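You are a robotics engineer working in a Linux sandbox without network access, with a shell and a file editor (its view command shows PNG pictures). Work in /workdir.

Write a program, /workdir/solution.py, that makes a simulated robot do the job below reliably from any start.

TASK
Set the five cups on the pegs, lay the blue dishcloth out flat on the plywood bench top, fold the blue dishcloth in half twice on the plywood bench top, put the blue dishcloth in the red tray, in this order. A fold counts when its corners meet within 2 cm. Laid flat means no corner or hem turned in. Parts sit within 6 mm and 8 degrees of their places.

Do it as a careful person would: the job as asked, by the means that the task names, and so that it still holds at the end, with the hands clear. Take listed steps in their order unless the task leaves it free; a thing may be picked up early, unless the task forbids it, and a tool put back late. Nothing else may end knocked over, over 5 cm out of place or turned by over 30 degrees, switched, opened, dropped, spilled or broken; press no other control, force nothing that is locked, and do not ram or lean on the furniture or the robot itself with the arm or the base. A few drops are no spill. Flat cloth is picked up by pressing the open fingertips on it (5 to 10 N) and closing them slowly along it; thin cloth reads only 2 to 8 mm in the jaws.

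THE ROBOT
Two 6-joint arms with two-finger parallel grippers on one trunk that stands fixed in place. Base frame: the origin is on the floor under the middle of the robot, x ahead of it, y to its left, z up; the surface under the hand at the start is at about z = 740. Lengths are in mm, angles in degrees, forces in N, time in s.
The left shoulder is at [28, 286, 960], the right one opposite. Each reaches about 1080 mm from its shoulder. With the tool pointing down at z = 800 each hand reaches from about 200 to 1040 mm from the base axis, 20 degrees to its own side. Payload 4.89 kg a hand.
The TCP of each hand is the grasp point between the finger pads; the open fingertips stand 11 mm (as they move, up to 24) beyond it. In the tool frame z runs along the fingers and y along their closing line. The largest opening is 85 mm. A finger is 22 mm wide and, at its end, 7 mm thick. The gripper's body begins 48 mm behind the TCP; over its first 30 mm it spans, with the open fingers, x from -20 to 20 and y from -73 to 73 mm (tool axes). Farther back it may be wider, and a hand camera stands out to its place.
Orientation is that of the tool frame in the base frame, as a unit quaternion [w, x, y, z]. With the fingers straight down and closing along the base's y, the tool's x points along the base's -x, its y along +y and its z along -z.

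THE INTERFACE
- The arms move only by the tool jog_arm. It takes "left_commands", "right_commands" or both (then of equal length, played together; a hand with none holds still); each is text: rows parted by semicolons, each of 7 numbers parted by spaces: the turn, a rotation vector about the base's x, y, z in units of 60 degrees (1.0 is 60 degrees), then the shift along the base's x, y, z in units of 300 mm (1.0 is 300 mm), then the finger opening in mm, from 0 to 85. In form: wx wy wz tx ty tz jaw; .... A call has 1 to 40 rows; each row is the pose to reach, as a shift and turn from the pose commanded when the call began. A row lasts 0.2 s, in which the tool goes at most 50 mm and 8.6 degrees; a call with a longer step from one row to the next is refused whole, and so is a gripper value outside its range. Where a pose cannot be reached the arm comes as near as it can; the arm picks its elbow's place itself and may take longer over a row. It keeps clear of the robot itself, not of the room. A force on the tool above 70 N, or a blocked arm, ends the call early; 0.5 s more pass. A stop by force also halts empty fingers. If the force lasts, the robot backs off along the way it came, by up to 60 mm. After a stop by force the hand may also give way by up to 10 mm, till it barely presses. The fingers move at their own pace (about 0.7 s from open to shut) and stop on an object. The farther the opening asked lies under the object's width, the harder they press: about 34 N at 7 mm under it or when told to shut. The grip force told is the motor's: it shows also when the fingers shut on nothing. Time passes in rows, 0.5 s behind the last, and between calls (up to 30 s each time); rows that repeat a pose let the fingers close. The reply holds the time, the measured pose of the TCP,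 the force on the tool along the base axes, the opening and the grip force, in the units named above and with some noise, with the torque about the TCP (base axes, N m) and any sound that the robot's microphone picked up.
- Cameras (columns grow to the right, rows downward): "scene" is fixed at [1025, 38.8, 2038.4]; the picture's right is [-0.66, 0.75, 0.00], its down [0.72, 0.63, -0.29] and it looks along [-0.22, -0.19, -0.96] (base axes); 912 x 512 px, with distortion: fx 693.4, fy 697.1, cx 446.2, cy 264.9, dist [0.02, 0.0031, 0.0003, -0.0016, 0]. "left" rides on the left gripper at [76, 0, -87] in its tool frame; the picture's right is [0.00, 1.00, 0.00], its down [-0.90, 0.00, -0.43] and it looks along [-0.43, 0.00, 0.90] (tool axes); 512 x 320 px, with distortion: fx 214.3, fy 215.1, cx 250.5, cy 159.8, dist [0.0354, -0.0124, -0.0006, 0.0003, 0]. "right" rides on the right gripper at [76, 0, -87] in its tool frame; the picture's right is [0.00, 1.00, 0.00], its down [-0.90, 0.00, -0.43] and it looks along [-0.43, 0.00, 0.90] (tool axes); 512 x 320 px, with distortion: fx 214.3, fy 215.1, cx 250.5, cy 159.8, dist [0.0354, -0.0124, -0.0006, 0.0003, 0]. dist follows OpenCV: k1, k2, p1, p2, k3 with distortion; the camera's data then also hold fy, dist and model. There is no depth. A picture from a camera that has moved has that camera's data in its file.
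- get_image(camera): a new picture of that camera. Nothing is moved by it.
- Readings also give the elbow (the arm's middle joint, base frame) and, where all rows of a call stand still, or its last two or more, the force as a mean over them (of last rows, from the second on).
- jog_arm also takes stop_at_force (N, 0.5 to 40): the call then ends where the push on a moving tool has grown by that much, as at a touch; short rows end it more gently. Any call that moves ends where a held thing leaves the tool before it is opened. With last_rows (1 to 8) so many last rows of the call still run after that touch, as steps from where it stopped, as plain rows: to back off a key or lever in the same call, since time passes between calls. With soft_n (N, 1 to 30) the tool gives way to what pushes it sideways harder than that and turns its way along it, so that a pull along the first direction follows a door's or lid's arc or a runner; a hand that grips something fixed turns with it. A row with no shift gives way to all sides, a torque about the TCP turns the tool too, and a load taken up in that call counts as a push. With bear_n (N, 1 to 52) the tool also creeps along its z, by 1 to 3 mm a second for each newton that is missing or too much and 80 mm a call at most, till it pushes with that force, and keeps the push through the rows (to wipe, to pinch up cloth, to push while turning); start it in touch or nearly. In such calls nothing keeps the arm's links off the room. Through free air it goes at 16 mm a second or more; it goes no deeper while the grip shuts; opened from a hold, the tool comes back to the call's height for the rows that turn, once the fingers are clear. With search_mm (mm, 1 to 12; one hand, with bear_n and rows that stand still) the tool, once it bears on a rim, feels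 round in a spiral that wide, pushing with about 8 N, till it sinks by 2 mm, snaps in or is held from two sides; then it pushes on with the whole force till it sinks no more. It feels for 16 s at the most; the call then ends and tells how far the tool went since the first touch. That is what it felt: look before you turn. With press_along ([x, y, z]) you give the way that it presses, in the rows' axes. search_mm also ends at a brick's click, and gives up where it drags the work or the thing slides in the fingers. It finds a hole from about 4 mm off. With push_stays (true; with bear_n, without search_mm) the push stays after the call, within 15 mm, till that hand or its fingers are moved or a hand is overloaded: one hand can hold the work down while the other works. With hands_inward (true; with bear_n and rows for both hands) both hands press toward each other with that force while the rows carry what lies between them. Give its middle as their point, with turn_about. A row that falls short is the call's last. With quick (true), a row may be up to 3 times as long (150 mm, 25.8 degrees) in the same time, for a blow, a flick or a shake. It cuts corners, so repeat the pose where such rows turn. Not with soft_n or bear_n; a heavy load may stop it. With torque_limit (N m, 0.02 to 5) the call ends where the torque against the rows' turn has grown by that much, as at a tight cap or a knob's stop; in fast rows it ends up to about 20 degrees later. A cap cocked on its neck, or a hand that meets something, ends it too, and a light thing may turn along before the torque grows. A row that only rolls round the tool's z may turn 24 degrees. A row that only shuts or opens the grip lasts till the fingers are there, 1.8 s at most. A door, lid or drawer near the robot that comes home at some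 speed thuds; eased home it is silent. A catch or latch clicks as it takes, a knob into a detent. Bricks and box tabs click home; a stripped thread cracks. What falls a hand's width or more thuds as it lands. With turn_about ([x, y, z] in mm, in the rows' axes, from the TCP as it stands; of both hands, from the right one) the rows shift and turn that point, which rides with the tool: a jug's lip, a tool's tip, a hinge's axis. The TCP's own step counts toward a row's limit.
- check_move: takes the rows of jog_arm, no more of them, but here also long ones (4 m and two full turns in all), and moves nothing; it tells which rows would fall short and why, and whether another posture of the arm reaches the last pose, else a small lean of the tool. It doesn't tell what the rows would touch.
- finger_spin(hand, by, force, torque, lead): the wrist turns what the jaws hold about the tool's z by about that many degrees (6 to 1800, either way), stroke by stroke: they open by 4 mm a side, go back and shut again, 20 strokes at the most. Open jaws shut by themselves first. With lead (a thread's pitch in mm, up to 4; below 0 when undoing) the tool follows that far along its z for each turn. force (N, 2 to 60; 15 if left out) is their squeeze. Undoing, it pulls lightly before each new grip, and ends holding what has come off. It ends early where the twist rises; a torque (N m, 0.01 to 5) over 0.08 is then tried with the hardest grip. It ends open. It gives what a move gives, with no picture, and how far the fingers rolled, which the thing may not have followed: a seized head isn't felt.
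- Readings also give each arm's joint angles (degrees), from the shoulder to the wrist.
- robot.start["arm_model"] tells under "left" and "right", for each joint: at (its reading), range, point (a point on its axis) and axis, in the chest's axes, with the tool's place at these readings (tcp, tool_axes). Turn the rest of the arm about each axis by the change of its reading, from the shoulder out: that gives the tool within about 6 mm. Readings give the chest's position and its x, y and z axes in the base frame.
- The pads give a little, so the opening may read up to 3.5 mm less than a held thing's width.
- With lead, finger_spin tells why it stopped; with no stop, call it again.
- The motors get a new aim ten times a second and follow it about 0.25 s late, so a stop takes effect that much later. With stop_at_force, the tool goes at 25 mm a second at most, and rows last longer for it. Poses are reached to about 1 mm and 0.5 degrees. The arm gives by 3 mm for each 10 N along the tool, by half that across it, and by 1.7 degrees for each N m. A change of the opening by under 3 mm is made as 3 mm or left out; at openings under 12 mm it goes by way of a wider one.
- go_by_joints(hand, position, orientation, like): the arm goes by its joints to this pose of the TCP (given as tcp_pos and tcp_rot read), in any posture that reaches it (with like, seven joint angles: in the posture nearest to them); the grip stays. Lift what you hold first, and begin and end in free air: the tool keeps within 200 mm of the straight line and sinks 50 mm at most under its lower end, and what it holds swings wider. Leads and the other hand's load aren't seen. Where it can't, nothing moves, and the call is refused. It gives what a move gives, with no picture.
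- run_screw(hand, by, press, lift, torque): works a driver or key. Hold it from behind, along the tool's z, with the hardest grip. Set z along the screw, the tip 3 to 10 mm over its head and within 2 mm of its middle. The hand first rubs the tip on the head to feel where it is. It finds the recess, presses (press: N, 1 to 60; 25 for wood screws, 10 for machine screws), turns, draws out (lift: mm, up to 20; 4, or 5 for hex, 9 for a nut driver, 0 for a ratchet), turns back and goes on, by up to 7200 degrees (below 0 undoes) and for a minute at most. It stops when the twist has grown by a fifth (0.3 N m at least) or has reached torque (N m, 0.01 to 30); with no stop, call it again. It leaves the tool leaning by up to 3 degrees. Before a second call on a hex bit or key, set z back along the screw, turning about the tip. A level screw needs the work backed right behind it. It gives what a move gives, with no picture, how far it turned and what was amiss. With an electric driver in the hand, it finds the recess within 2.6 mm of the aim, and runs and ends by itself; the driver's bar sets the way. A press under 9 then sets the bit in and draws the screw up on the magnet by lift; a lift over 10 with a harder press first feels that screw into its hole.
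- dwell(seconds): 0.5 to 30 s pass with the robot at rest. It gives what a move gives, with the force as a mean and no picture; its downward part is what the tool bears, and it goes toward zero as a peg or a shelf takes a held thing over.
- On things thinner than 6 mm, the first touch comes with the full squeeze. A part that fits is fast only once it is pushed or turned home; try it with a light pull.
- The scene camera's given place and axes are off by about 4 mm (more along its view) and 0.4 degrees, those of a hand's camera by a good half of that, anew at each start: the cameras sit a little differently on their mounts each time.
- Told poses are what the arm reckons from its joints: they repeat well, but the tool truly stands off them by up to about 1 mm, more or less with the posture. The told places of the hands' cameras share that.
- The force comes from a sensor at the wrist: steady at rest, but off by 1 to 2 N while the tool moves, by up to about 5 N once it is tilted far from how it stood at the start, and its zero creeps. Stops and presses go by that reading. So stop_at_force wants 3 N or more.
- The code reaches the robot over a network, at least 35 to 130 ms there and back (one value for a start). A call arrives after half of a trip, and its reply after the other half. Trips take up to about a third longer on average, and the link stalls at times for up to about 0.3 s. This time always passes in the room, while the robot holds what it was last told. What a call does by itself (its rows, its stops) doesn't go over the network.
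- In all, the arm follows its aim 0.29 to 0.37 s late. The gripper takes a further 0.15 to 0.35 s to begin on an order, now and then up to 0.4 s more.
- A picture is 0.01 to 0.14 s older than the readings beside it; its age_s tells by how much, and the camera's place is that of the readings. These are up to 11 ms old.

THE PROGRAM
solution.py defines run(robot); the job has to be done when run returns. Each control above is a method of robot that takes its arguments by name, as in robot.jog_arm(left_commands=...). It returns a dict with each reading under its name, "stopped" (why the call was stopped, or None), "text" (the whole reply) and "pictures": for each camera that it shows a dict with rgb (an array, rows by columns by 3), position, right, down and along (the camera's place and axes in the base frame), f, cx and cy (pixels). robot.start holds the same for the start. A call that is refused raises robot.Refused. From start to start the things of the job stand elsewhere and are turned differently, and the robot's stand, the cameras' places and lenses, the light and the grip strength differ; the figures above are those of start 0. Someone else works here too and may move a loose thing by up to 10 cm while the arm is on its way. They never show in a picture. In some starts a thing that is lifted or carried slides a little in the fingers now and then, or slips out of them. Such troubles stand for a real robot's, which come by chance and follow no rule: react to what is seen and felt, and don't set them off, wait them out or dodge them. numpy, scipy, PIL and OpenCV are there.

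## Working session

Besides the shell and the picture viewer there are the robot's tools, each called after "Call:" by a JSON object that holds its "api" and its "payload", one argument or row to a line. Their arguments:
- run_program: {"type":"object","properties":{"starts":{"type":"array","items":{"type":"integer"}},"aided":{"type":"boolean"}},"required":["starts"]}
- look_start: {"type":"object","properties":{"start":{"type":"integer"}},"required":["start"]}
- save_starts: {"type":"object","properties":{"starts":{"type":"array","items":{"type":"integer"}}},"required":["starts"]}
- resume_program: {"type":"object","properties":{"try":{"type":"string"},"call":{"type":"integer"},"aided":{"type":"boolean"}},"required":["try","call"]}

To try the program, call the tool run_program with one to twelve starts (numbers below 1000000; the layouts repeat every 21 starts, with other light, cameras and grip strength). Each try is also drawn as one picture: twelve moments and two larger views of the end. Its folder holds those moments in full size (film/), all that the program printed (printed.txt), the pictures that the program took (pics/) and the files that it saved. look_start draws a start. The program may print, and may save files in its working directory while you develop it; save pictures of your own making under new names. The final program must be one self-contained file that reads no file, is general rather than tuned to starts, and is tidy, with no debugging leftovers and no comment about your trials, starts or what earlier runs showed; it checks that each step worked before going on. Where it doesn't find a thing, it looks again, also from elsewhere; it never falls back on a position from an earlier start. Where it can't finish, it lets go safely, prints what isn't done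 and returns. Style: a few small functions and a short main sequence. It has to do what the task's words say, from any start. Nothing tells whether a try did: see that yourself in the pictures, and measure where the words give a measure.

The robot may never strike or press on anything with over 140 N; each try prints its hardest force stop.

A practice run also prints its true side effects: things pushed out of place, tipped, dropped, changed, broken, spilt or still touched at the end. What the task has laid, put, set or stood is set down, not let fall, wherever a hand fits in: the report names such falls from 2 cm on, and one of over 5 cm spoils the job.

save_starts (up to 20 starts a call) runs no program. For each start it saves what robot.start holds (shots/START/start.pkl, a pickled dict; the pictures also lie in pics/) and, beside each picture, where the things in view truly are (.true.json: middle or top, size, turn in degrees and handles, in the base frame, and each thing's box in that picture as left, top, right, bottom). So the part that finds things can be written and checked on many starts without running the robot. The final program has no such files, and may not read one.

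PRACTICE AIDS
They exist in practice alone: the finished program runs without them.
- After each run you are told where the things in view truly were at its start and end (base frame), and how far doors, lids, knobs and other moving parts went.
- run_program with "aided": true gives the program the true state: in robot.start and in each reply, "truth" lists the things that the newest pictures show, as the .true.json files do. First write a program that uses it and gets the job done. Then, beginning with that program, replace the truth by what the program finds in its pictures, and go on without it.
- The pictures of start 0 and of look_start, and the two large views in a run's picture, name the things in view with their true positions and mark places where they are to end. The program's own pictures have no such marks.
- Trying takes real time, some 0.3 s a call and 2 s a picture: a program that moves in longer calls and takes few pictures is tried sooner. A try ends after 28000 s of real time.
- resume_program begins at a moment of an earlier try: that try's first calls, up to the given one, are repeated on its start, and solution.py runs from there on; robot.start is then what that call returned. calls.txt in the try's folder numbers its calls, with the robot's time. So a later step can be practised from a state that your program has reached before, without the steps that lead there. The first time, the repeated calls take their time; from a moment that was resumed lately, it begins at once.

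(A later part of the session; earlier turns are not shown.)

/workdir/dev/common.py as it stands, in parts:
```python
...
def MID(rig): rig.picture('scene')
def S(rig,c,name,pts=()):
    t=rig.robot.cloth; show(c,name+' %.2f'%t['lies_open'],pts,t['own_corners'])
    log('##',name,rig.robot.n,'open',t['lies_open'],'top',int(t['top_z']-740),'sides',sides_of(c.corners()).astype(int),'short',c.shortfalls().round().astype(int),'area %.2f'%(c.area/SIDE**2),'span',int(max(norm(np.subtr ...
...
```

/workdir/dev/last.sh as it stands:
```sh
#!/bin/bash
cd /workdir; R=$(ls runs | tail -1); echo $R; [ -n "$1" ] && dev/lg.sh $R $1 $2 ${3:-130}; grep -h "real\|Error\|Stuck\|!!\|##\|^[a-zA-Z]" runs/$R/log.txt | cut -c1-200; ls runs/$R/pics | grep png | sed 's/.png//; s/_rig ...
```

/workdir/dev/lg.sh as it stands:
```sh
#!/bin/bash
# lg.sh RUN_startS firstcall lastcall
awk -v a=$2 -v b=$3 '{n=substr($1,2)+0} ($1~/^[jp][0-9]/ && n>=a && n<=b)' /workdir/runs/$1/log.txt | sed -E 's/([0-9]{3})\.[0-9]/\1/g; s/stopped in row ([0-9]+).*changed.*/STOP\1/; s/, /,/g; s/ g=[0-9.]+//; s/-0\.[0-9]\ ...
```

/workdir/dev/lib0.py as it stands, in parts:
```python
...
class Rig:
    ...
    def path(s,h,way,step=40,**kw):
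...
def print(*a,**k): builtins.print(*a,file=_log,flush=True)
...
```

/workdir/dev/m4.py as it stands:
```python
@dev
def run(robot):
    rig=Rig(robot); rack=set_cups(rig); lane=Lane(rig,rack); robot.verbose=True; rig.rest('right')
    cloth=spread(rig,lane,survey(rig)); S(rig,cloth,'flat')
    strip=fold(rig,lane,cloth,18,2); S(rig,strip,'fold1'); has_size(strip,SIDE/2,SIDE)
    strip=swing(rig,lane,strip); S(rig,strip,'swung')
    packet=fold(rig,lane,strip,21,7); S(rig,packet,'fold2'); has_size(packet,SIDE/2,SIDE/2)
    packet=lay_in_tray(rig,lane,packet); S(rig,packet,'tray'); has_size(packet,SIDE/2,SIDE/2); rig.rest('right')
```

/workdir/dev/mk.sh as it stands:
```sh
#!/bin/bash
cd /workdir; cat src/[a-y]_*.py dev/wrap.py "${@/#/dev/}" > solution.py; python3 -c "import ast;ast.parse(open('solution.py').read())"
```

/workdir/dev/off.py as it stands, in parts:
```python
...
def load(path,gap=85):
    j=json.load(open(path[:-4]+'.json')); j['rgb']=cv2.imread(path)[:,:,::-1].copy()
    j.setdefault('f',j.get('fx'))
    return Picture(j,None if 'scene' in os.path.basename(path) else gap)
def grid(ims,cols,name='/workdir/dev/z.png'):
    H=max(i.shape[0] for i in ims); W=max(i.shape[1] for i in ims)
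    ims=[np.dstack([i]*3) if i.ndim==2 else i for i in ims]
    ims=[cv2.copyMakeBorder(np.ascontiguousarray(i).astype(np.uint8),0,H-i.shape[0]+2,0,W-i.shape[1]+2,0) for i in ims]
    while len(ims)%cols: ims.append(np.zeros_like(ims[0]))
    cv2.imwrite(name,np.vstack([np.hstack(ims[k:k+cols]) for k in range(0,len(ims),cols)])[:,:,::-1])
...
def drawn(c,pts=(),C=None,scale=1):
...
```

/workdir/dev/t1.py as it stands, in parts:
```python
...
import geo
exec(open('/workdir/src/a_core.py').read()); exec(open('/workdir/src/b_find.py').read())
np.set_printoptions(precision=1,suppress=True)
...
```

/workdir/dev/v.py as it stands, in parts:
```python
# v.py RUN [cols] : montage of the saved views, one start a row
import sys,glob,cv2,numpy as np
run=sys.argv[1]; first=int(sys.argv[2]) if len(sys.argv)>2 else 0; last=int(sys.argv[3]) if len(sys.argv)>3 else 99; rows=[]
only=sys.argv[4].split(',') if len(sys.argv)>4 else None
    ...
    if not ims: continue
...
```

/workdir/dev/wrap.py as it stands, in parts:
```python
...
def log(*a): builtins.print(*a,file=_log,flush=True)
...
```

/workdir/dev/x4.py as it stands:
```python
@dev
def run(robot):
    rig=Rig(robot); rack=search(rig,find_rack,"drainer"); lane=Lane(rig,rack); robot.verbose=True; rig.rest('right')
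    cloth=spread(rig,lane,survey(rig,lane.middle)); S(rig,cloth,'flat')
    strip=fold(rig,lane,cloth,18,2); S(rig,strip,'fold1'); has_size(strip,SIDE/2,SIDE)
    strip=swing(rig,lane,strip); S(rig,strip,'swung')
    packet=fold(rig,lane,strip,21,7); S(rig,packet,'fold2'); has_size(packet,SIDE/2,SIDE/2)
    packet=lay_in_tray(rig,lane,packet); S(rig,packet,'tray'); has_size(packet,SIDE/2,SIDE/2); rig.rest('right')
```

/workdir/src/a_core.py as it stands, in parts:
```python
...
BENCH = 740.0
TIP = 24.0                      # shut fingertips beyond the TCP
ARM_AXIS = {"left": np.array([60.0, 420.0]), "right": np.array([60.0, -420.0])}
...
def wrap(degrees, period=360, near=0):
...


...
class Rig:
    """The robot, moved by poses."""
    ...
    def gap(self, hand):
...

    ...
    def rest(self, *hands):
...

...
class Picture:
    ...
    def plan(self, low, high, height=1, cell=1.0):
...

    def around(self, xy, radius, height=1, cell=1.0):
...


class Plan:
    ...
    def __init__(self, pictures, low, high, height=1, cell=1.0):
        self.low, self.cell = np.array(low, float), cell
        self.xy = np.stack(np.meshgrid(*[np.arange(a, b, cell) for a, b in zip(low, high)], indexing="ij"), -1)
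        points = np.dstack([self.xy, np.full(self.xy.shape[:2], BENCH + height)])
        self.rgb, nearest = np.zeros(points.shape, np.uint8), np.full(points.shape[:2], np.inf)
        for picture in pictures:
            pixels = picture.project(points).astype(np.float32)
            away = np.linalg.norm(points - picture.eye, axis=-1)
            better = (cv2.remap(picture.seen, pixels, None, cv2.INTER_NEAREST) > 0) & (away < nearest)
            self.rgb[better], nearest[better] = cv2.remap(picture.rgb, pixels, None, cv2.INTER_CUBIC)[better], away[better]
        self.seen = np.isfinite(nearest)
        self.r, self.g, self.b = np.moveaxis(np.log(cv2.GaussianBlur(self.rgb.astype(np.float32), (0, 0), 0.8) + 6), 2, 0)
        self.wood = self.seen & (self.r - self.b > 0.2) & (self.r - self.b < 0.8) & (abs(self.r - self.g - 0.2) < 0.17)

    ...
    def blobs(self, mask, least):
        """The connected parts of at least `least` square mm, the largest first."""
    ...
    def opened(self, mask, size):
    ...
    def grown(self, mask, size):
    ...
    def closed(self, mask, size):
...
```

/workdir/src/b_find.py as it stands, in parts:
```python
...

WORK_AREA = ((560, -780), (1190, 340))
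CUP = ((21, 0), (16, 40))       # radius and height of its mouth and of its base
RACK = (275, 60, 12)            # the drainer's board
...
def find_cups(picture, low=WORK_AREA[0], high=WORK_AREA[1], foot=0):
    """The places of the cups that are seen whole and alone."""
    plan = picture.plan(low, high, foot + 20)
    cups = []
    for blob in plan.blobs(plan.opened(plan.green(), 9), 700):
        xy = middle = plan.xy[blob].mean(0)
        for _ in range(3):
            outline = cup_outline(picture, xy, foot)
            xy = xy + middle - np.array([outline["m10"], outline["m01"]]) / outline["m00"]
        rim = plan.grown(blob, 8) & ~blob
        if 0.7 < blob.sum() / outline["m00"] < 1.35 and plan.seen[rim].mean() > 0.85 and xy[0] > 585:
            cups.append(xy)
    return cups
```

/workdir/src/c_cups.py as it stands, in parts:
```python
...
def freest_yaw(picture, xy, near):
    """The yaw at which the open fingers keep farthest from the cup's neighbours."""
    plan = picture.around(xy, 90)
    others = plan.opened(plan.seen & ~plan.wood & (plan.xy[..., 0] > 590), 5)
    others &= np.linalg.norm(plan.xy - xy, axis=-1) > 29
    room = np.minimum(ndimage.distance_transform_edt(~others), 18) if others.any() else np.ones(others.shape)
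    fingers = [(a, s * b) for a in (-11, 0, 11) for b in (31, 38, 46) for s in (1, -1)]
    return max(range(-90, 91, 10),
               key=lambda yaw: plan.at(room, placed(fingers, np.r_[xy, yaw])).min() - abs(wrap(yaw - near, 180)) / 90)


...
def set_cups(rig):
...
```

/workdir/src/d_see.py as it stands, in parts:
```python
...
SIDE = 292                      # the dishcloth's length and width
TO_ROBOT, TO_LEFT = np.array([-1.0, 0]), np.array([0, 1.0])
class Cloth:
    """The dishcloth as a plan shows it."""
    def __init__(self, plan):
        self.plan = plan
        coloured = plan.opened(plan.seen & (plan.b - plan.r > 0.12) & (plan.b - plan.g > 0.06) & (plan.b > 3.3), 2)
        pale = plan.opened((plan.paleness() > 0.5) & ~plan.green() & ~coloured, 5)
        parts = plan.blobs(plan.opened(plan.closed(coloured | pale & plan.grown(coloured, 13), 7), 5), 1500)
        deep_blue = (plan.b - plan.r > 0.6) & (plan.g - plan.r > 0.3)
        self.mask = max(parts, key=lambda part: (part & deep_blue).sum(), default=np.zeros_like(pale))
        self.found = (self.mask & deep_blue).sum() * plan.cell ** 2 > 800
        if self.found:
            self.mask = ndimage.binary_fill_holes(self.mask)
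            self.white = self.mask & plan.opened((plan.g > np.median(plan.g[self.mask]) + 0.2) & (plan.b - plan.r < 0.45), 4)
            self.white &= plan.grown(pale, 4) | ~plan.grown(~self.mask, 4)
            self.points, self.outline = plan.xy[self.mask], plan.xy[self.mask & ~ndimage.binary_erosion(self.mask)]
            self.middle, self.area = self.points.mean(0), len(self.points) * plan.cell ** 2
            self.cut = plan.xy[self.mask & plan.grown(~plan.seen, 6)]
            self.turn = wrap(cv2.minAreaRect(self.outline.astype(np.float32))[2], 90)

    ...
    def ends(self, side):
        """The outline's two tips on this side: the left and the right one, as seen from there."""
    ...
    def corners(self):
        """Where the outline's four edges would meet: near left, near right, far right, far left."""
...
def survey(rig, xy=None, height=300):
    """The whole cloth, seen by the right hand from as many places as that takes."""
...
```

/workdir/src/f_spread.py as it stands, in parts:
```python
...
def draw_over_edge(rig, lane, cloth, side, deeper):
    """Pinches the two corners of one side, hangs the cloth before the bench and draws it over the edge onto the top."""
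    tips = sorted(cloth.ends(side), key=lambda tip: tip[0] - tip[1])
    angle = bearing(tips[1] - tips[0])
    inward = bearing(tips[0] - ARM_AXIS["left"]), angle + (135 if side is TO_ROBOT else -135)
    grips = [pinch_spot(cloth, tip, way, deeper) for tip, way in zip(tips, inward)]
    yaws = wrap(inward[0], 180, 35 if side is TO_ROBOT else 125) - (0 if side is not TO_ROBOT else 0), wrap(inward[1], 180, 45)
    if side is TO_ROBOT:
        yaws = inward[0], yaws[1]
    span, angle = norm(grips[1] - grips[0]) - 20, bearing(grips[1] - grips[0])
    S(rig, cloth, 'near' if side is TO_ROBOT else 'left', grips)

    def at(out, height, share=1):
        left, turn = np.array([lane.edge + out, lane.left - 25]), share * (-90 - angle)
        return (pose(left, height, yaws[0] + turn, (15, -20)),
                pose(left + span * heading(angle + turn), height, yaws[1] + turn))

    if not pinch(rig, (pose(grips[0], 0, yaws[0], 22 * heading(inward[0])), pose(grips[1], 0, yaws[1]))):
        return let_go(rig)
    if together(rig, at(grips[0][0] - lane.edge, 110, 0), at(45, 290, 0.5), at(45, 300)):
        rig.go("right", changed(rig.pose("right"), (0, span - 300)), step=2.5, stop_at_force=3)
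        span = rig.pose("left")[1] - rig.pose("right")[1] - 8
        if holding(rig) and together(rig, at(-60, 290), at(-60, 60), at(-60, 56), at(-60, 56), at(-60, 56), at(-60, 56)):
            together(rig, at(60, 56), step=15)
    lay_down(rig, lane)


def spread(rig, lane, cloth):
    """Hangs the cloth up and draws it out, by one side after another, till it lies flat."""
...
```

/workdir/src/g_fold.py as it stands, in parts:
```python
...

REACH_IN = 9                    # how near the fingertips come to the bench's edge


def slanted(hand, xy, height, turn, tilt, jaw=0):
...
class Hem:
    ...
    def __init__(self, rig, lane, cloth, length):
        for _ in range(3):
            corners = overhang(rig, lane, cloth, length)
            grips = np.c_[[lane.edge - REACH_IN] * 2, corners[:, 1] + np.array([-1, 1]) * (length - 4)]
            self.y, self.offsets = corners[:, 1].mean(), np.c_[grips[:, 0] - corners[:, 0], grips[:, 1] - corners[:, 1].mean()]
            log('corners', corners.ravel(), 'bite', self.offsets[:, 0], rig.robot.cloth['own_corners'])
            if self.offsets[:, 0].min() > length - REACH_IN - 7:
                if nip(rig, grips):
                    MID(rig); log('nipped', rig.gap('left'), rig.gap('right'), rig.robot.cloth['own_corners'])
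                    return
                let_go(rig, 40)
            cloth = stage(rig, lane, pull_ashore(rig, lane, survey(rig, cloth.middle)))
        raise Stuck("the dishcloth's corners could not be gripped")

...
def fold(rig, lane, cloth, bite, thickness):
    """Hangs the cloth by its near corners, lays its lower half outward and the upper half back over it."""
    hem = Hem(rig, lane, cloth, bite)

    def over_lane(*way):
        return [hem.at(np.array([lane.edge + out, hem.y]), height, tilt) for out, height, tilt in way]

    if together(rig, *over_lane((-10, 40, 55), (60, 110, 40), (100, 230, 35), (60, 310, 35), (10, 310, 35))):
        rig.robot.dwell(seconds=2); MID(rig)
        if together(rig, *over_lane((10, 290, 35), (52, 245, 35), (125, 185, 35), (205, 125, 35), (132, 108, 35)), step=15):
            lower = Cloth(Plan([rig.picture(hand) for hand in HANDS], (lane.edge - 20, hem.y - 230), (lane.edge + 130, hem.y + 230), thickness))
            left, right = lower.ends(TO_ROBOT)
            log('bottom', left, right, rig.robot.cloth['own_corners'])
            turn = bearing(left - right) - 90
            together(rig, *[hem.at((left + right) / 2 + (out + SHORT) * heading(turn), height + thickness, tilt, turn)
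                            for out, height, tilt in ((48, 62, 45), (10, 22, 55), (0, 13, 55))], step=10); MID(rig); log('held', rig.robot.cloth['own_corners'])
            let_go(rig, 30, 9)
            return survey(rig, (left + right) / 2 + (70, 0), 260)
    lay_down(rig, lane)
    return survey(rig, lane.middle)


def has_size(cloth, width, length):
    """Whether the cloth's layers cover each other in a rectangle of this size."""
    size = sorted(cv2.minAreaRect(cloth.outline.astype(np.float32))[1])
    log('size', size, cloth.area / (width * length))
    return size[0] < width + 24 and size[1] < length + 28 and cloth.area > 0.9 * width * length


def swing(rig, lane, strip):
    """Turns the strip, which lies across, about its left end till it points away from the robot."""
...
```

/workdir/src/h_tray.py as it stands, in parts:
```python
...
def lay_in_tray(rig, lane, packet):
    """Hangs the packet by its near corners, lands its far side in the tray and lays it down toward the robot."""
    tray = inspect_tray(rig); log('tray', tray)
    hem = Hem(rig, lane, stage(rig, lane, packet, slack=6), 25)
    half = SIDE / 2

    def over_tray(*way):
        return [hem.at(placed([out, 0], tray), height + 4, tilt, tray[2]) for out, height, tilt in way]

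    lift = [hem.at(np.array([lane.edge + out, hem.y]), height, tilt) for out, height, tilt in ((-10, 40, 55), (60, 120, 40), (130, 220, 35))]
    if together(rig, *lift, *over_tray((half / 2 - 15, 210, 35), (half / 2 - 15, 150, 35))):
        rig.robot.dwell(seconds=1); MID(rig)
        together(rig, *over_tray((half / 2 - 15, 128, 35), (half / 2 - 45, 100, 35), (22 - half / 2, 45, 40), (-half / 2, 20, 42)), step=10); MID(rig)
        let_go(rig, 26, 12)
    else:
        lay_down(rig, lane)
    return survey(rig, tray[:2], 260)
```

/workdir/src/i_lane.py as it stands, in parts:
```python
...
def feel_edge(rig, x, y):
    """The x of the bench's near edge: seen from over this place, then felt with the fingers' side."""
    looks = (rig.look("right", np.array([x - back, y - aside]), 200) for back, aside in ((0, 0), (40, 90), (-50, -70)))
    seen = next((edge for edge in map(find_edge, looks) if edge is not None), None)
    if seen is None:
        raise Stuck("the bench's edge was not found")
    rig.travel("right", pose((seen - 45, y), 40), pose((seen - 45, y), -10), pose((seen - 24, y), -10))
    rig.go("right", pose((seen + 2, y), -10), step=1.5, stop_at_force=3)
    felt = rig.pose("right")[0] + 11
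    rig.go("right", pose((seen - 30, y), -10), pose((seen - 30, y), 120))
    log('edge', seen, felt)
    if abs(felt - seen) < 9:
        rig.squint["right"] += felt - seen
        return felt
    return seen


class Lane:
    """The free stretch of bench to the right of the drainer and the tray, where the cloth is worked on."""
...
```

View /workdir/dev/z.png

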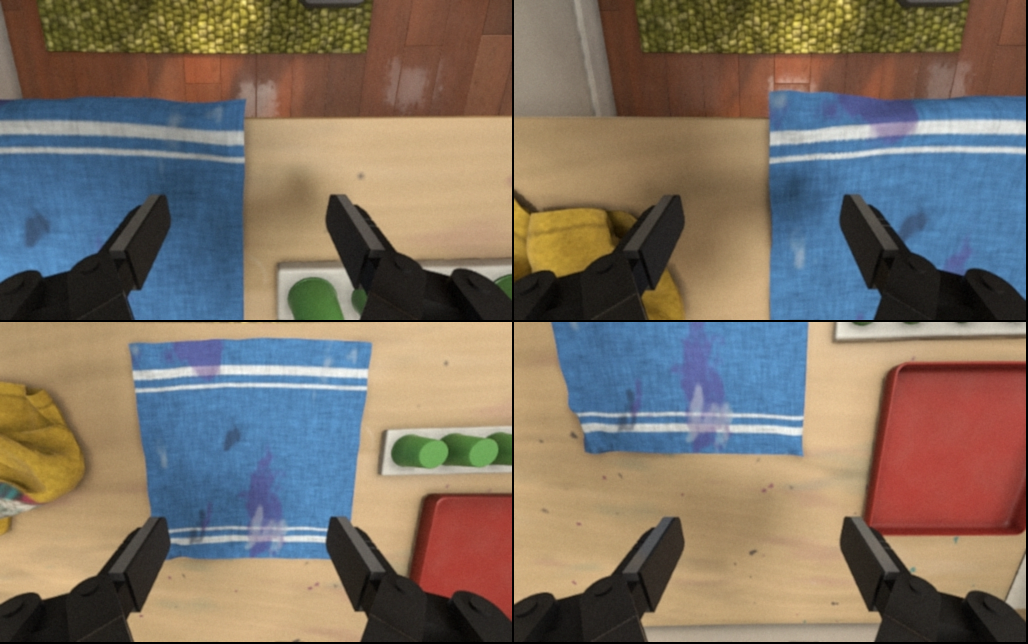

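```bash
cd /workdir; python3 - <<'E'
import re
p='src/d_see.py'; s=open(p).read()
s=s.replace("""        parts = plan.blobs(plan.opened(plan.closed(coloured | pale & plan.grown(coloured, 13), 7), 5), 1500)
""","""        stripes = pale & (plan.closed(coloured, 15) | plan.grown(coloured, 13) & plan.on_bench)
        parts = plan.blobs(plan.opened(plan.closed(coloured | stripes, 7), 5), 1500)
""")
open(p,'w').write(s)
p='src/a_core.py'; s=open(p).read()
s=s.replace("""        self.seen = np.isfinite(nearest)
""","""        self.seen, self.on_bench = np.isfinite(nearest), self.xy[..., 0] > WORK_AREA[0][0] + 28
""")
s=s.replace("""TIP = 24.0 ""","""WORK_AREA = ((560, -780), (1190, 340))
TIP = 24.0 """)
open(p,'w').write(s)
p='src/b_find.py'; s=open(p).read()
s=s.replace("WORK_AREA = ((560, -780), (1190, 340))\n","")
s=s.replace(" and xy[0] > 585:"," and plan.on_bench[blob].mean() > 0.4:")
open(p,'w').write(s)
p='src/c_cups.py'; s=open(p).read()
s=s.replace("(plan.xy[..., 0] > 590)","plan.on_bench")
open(p,'w').write(s)
E
cat > dev/z.py <<'E'
import sys; sys.path.insert(0,'/workdir/dev'); from off import *
ims=[]
for n,k,c in ((262,0,(564,-299)),(264,1,(559,-591)),(300,0,(564,-302)),(302,1,(564,-592)),(330,0,(564,-301)),(332,1,(563,-591))):
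    try: p=load(f'/workdir/runs/041_start0/pics/{n}_right.png')
    except Exception as e: print(e); continue
    p.eye[0]+=3.75
    v=Cloth(p.around(c,90)); print(n,p.eye,v.ends(TO_ROBOT)[k],c)
    ims.append(drawn(v,[v.ends(TO_ROBOT)[k]],scale=2))
grid(ims,3)
E
python3 dev/z.py; grep -n "" runs/041_start0/calls.txt | sed -n '255,266p' | cut -c1-100
```

```text
262 [ 572.9 -296.8  910.6] [ 567. -302.] (564, -299)
264 [ 573.  -595.2  910.3] [ 562. -590.] (559, -591)
300 [ 594.2 -529.4 1040.5] [ 566. -303.] (564, -302)
255:255 547.0 s get_image
256:256 549.6 s jog_arm
257:257 549.7 s get_image
258:258 552.0 s jog_arm
259:259 554.4 s jog_arm
260:260 556.0 s jog_arm
261:261 557.6 s jog_arm
262:262 559.6 s jog_arm
263:263 559.7 s get_image
264:264 561.9 s jog_arm
265:265 562.0 s get_image
266:266 564.9 s jog_armTraceback (most recent call last):
  File "/workdir/dev/z.py", line 7, in <module>
    v=Cloth(p.around(c,90)); print(n,p.eye,v.ends(TO_ROBOT)[k],c)
                                           ~~~~~~^^^^^^^^^^
  File "src", line 519, in ends
  File "src", line 515, in farthest
AttributeError: 'Cloth' object has no attribute 'outline'
```

View /workdir/dev/z.png

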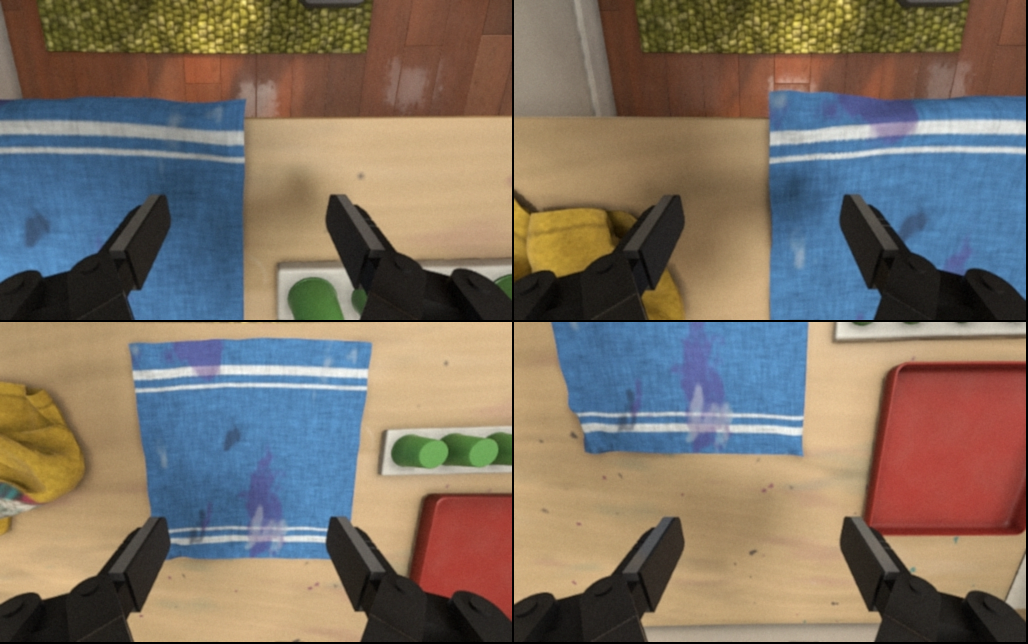

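```bash
cd /workdir; sed -i 's/fold(rig,lane,cloth,18,2)/fold(rig,lane,cloth,19,2)/' dev/x4.py dev/m4.py; dev/mk.sh common.py x4.py
```

```text
(no output)
```

Call:
{"api": "resume_program", "payload": {
  "try": "034_start0",
  "call": 199,
  "aided": true
}}

```text
start 0: the program ran to its end; ended at 569 s after 80 calls; force stops 0; side effects: none; picture: runs/042_start0/film.png
truly, at the start (base frame, mm): cup drainer middle [729.0, -135.0, 761.0], turned -89.0 degrees; green dosing cup middle [644.0, 54.0, 760.0], turned 39.0 degrees; green dosing cup middle [629.0, -21.0, 760.0], turned 103.0 degrees; green dosing cup middle [772.0, -428.0, 760.0], turned -113.0 degrees; green dosing cup middle [648.0, -202.0, 760.0], turned -86.0 degrees; green dosing cup middle [651.0, -364.0, 760.0], turned 156.0 degrees; blue dishcloth middle [942.0, -350.0, 757.0], its own corners [[910.0, -305.0, 741.0], [880.0, -431.0, 754.0], [956.0, -463.0, 741.0], [1032.0, -296.0, 741.0]], 32% lying open; plywood bench top top [888.0, -336.0, 740.0], turned -90.0 degrees; cloth tray top [896.0, -95.0, 744.0], turned -90.0 degrees; white squeeze bottle middle [748.0, 90.0, 778.0], turned -82.0 degrees; purple tip cap middle [663.0, 187.0, 748.0], turned -180.0 degrees; pink nozzle middle [728.0, 177.0, 757.0], turned -180.0 degrees; black tip cap middle [663.0, 242.0, 748.0], turned -180.0 degrees; white nozzle middle [728.0, 239.0, 757.0], turned 180.0 degrees; purple squeeze bottle middle [838.0, 90.0, 778.0], turned -101.0 degrees; white tip cap middle [663.0, 297.0, 748.0], turned -180.0 degrees
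truly, at the end (base frame, mm): cup drainer middle [728.0, -135.0, 761.0], turned -89.0 degrees; green dosing cup middle [724.0, -24.0, 772.0], turned 101.0 degrees; green dosing cup middle [725.0, -79.0, 772.0], turned -165.0 degrees; green dosing cup middle [728.0, -244.0, 772.0], turned -13.0 degrees; green dosing cup middle [726.0, -134.0, 772.0], turned 5.0 degrees; green dosing cup middle [727.0, -190.0, 772.0], turned -107.0 degrees; blue dishcloth middle [747.0, -450.0, 742.0], its own corners [[607.0, -596.0, 745.0], [893.0, -593.0, 741.0], [895.0, -301.0, 747.0], [600.0, -307.0, 741.0]], 97% lying open; plywood bench top top [888.0, -336.0, 740.0], turned -90.0 degrees; cloth tray top [896.0, -95.0, 744.0], turned -90.0 degrees; black tip cap middle [663.0, 242.0, 748.0], turned -180.0 degrees; purple tip cap middle [663.0, 187.0, 748.0], turned -180.0 degrees; white tip cap middle [663.0, 297.0, 748.0], turned -180.0 degrees; pink tip cap middle [663.0, 352.0, 748.0], turned -180.0 degrees; white nozzle middle [728.0, 239.0, 757.0], turned 180.0 degrees; pink nozzle middle [728.0, 177.0, 757.0], turned -180.0 degrees; black nozzle middle [728.0, 301.0, 757.0], turned 180.0 degrees
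: f(spy)
         ~^^^^^
  File "solution.py", line 963, in run
    strip=fold(rig,lane,cloth,19,2); S(rig,strip,'fold1'); has_size(strip,SIDE/2,SIDE)
  File "solution.py", line 816, in fold
    hem = Hem(rig, lane, cloth, bite)
  File "solution.py", line 806, in __init__
    raise Stuck("the dishcloth's corners could not be gripped")
<run_path>.Stuck: the dishcloth's corners could not be gripped
```

```bash
cd /workdir; dev/last.sh; python3 dev/v.py 042
```

```text
042_start0
edge 574.7 578.7520000959997
## flat 14 open 0.97 top 12 sides [298 288 284 291] short [2 3 1 1] area 1.01 span 410 [[620,-591,4],[908,-587,1],[911,-301,8],[616,-299,1]]
corners [ 567.1 -300.4  561.4 -588.3] bite [2.7 8.3] [[558.0, -589.0, 740.0], [849.0, -586.0, 741.0], [852.0, -300.0, 748.0], [564.0, -298.0, 727.0]]
corners [ 568.  -299.9  562.5 -588.9] bite [1.8 7.2] [[559.0, -589.0, 740.0], [849.0, -589.0, 741.0], [855.0, -303.0, 748.0], [564.0, -298.0, 731.0]]
corners [ 568.9 -302.1  564.6 -592.4] bite [0.8 5.2] [[561.0, -592.0, 741.0], [851.0, -591.0, 741.0], [856.0, -304.0, 748.0], [565.0, -301.0, 732.0]]
Traceback (most recent call last):
<run_path>.Stuck: the dishcloth's corners could not be gripped
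real 106 robot 569.0
241r 242s 243s 245r 247r 253r 255r 262r 264r 266r 268r 270r 277r 279r 285r 287r 289r 291r 293r 300r 302r 308r 310r 312r 314r 317r 323r 325r 
```

View /workdir/dev/z.png

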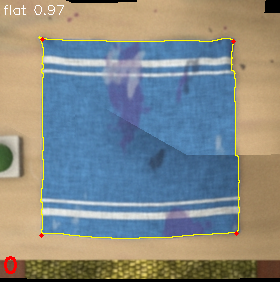

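```bash
cd /workdir; python3 - <<'E'
p='src/g_fold.py'; s=open(p).read()
s=s.replace("""            grips = np.c_[[lane.edge - REACH_IN] * 2, corners[:, 1] + np.array([-1, 1]) * (length - 4)]
            self.y, self.offsets = corners[:, 1].mean(), np.c_[grips[:, 0] - corners[:, 0], grips[:, 1] - corners[:, 1].mean()]
""","""            grips = np.c_[[lane.edge - REACH_IN] * 2, corners[:, 1] + np.array([-1, 1]) * (length - 4)]
            seen = lane.edge - corners[:, 0]
            bites = np.maximum(seen, (seen + length) / 2) - REACH_IN        # a corner that droops looks shorter than it is
            self.y = corners[:, 1].mean()
            self.offsets = np.c_[bites, grips[:, 1] - self.y]
""")
s=s.replace("if self.offsets[:, 0].min() > length - REACH_IN - 7:","if seen.min() > length - 12:")
open(p,'w').write(s)
E
dev/mk.sh common.py x4.py
```

```text
(no output)
```

Call:
{"api": "resume_program", "payload": {
  "try": "034_start0",
  "call": 199,
  "aided": true
}}

```text
start 0: the program ran to its end; ended at 688 s after 122 calls; force stops 0; side effects: none; picture: runs/043_start0/film.png
truly, at the start (base frame, mm): cup drainer middle [729.0, -135.0, 761.0], turned -89.0 degrees; green dosing cup middle [644.0, 54.0, 760.0], turned 39.0 degrees; green dosing cup middle [629.0, -21.0, 760.0], turned 103.0 degrees; green dosing cup middle [772.0, -428.0, 760.0], turned -113.0 degrees; green dosing cup middle [648.0, -202.0, 760.0], turned -86.0 degrees; green dosing cup middle [651.0, -364.0, 760.0], turned 156.0 degrees; blue dishcloth middle [942.0, -350.0, 757.0], its own corners [[910.0, -305.0, 741.0], [880.0, -431.0, 754.0], [956.0, -463.0, 741.0], [1032.0, -296.0, 741.0]], 32% lying open; plywood bench top top [888.0, -336.0,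 740.0], turned -90.0 degrees; cloth tray top [896.0, -95.0, 744.0], turned -90.0 degrees; white squeeze bottle middle [748.0, 90.0, 778.0], turned -82.0 degrees; purple tip cap middle [663.0, 187.0, 748.0], turned -180.0 degrees; pink nozzle middle [728.0, 177.0, 757.0], turned -180.0 degrees; black tip cap middle [663.0, 242.0, 748.0], turned -180.0 degrees; white nozzle middle [728.0, 239.0, 757.0], turned 180.0 degrees; purple squeeze bottle middle [838.0, 90.0, 778.0], turned -101.0 degrees; white tip cap middle [663.0, 297.0, 748.0], turned -180.0 degrees
truly, at the end (base frame, mm): cup drainer middle [728.0, -135.0, 761.0], turned -89.0 degrees; green dosing cup middle [724.0, -24.0, 772.0], turned 101.0 degrees; green dosing cup middle [725.0, -79.0, 772.0], turned -165.0 degrees; green dosing cup middle [728.0, -244.0, 772.0], turned -13.0 degrees; green dosing cup middle [726.0, -134.0, 772.0], turned 5.0 degrees; green dosing cup middle [727.0, -190.0, 772.0], turned -107.0 degrees; blue dishcloth middle [892.0, -90.0, 748.0], its own corners [[824.0, -159.0, 748.0], [821.0, -146.0, 745.0], [816.0, -159.0, 756.0], [822.0, -157.0, 759.0]], 27% lying open; plywood bench top top [888.0, -336.0, 740.0], turned -90.0 degrees; cloth tray top [896.0, -95.0, 744.0], turned -90.0 degrees; black tip cap middle [663.0, 242.0, 748.0], turned -180.0 degrees; purple tip cap middle [663.0, 187.0, 748.0], turned -180.0 degrees; white tip cap middle [663.0, 297.0, 748.0], turned -180.0 degrees; pink tip cap middle [663.0, 352.0, 748.0], turned -180.0 degrees; white nozzle middle [728.0, 239.0, 757.0], turned 180.0 degrees; pink nozzle middle [728.0, 177.0, 757.0], turned -180.0 degrees; black nozzle middle [728.0, 301.0, 757.0], turned 180.0 degrees
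```

```bash
cd /workdir; dev/last.sh; python3 dev/v.py 043
```

```text
043_start0
edge 575.0 578.7479999040003
## flat 14 open 0.97 top 12 sides [297 286 284 290] short [1 1 2 2] area 1.01 span 410 [[620,-591,4],[908,-587,1],[911,-301,8],[616,-299,1]]
corners [ 567.7 -299.9  560.8 -589. ] bite [6.  9.5] [[558.0, -590.0, 739.0], [848.0, -587.0, 741.0], [852.0, -301.0, 748.0], [564.0, -298.0, 728.0]]
nipped 1.8 2.1 [[558.0, -587.0, 750.0], [848.0, -587.0, 741.0], [852.0, -301.0, 748.0], [562.0, -304.0, 747.0]]
bottom [ 606.7 -297.4] [ 600.7 -587.4] [[712.0, -583.0, 864.0], [605.0, -587.0, 749.0], [606.0, -297.0, 743.0], [713.0, -309.0, 860.0]]
held [[605.0, -583.0, 766.0], [604.0, -588.0, 746.0], [606.0, -297.0, 742.0], [612.0, -305.0, 762.0]]
## fold1 42 open 0.5 top 16 sides [293 141 301 145] short [2 5 3 2] area 0.52 span 292 [[603,-585,9],[605,-589,5],[606,-297,3],[611,-299,6]]
size [154.49928283691406, 313.5458679199219] 1.0490007506098704
## swung 56 open 0.49 top 12 sides [144 299 144 300] short [1 3 4 2] area 0.53 span 294 [[897,-452,5],[899,-452,3],[605,-452,3],[607,-446,6]]
corners [ 556.7 -306.2  557.8 -449.7] bite [13. 12.] [[848.0, -451.0, 745.0], [850.0, -452.0, 743.0], [555.0, -451.0, 733.0], [556.0, -445.0, 737.0]]
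nipped 2.8 2.8 [[848.0, -451.0, 745.0], [850.0, -451.0, 743.0], [556.0, -450.0, 751.0], [557.0, -445.0, 750.0]]
bottom [ 645.7 -285. ] [ 621.7 -419. ] [[636.0, -429.0, 743.0], [626.0, -419.0, 741.0], [715.0, -444.0, 868.0], [715.0, -439.0, 864.0]]
held [[634.0, -429.0, 744.0], [624.0, -419.0, 741.0], [627.0, -422.0, 772.0], [630.0, -418.0, 770.0]]
## fold2 84 open 0.26 top 22 sides [151 154 147 147] short [1 0 4 1] area 0.27 span 15 [[634,-430,1],[622,-420,1],[622,-429,8],[626,-423,11]]
size [155.5913848876953, 157.16476440429688] 1.082461531244136
tray [899. -95.   0.]
corners [ 554.4 -306.7  555.1 -451.7] bite [15.7 15.3] [[565.0, -451.0, 734.0], [560.0, -443.0, 723.0], [552.0, -452.0, 737.0], [555.0, -446.0, 740.0]]
nipped 4.5 4.5 [[568.0, -450.0, 748.0], [564.0, -434.0, 745.0], [554.0, -452.0, 755.0], [556.0, -447.0, 754.0]]
## tray 118 open 0.27 top 20 sides [152 155 155 153] short [1 1 3 3] area 0.29 span 17 [[824,-159,8],[821,-146,5],[816,-159,16],[822,-157,19]]
size [158.32887268066406, 158.3672637939453] 1.1410442859823606
real 296 robot 688.3
241r 242s 243s 245r 247r 253r 255r 262r 264r 270s 273s 275l 276r 278s 283r 285r 292r 298r 300r 306r 308r 315s 318s 320l 321r 323s 328r 330r 331s 333r 339r 345r 347r 354s 357s 359s 364r 366r 
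```

View /workdir/dev/z.png

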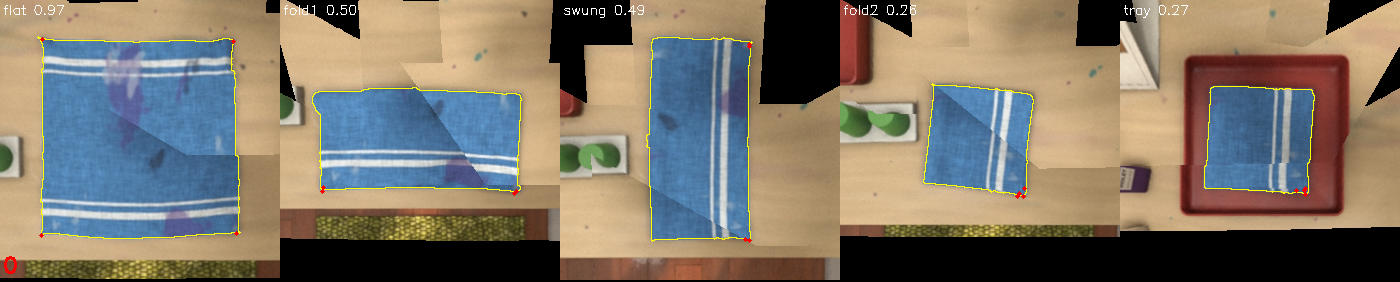

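```bash
cd /workdir; python3 - <<'E'
p='src/f_spread.py'; s=open(p).read()
s=s.replace("""    yaws = wrap(inward[0], 180, 35 if side is TO_ROBOT else 125) - (0 if side is not TO_ROBOT else 0), wrap(inward[1], 180, 45)
    if side is TO_ROBOT:
        yaws = inward[0], yaws[1]
""","""    yaws = inward[0] + (0 if side is TO_ROBOT else 180), wrap(inward[1], 180, 45)
""")
s=s.replace("""    S(rig, cloth, 'near' if side is TO_ROBOT else 'left', grips)
""","""    S(rig, cloth, 'near' if side is TO_ROBOT else 'left', grips)  # dev
""")
open(p,'w').write(s)

p='src/g_fold.py'; s=open(p).read()
s=s.replace("REACH_IN = 9                    # how near the fingertips come to the bench's edge\n","REACH_IN = 9                    # how near the fingertips come to the bench's edge\nSPRING = 6                      # how far a held hem goes on when it is let go\n")
s=s.replace("SHORT","SPRING")
s=s.replace("""rig.robot.cloth['own_corners'])
            if seen""","""CORN(rig))  # dev
            if seen""")
s=s.replace("MID(rig); log('nipped', rig.gap('left'), rig.gap('right'), rig.robot.cloth['own_corners'])","MID(rig); log('nipped', rig.gap('left'), rig.gap('right'), CORN(rig))  # dev")
s=s.replace("        rig.robot.dwell(seconds=2); MID(rig)\n","        rig.robot.dwell(seconds=2)\n        MID(rig)  # dev\n")
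s=s.replace("log('bottom', left, right, rig.robot.cloth['own_corners'])","log('bottom', left, right, CORN(rig))  # dev")
s=s.replace("step=10); MID(rig); log('held', rig.robot.cloth['own_corners'])","step=10)\n            MID(rig); log('held', CORN(rig))  # dev")
s=s.replace("""    log('size', size, cloth.area / (width * length))
""","""    log('size', np.array(size), round(cloth.area / (width * length), 2))  # dev
""")
open(p,'w').write(s)

p='src/h_tray.py'; s=open(p).read()
s=s.replace("; log('tray', tray)","")
s=s.replace("        rig.robot.dwell(seconds=1); MID(rig)\n","        rig.robot.dwell(seconds=1)\n        MID(rig)  # dev\n")
s=s.replace("step=10); MID(rig)","step=10)\n        MID(rig)  # dev")
open(p,'w').write(s)
p='src/i_lane.py'; s=open(p).read()
s=s.replace("    log('edge', seen, felt)\n","    log('edge', round(seen, 1), round(felt, 1))  # dev\n")
open(p,'w').write(s)
p='dev/common.py'; s=open(p).read()
s=s.replace("TILT=68\nSHORT=6\n","def CORN(rig): return str([[int(v) for v in (q[0],q[1],q[2]-740)] for q in rig.robot.cloth['own_corners']]).replace(', ',',') if rig.robot.cloth else ''\n")
open(p,'w').write(s)
E
cat > dev/m4.py <<'E'
@dev
def run(robot):
    rig=Rig(robot); rack=set_cups(rig); lane=Lane(rig,rack); rig.rest('right'); log('lane',lane.left,'n',robot.n)
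    cloth=spread(rig,lane,survey(rig)); S(rig,cloth,'flat')
    strip=fold(rig,lane,cloth,19,2); S(rig,strip,'fold1')
    if not has_size(strip,SIDE/2,SIDE+10): return
    strip=swing(rig,lane,strip); S(rig,strip,'swung')
    packet=fold(rig,lane,strip,21,7); S(rig,packet,'fold2')
    if not has_size(packet,SIDE/2,SIDE/2): return
    packet=lay_in_tray(rig,lane,packet); S(rig,packet,'tray'); has_size(packet,SIDE/2,SIDE/2); rig.rest('right')
E
cat > dev/sum.sh <<'E'
#!/bin/bash
# sum.sh RUN : one line a start
cd /workdir; for d in $(ls -d runs/$1_* | sort -t t -k3 -n); do echo -n "${d##*start}: "; awk '/^##/{printf "%s(%s,%s) ", $2,$5,($2~/fold2|tray/? "s" $(NF-1):"#" $3)} /Stuck:|Error/{printf "%s ", $0} /^!!/{printf "[%s] ", substr($0,4,70)} /^real/{printf "t=%d", $4}' $d/log.txt; echo; done
E
chmod +x dev/sum.sh; dev/mk.sh common.py m4.py
```

```text
(no output)
```

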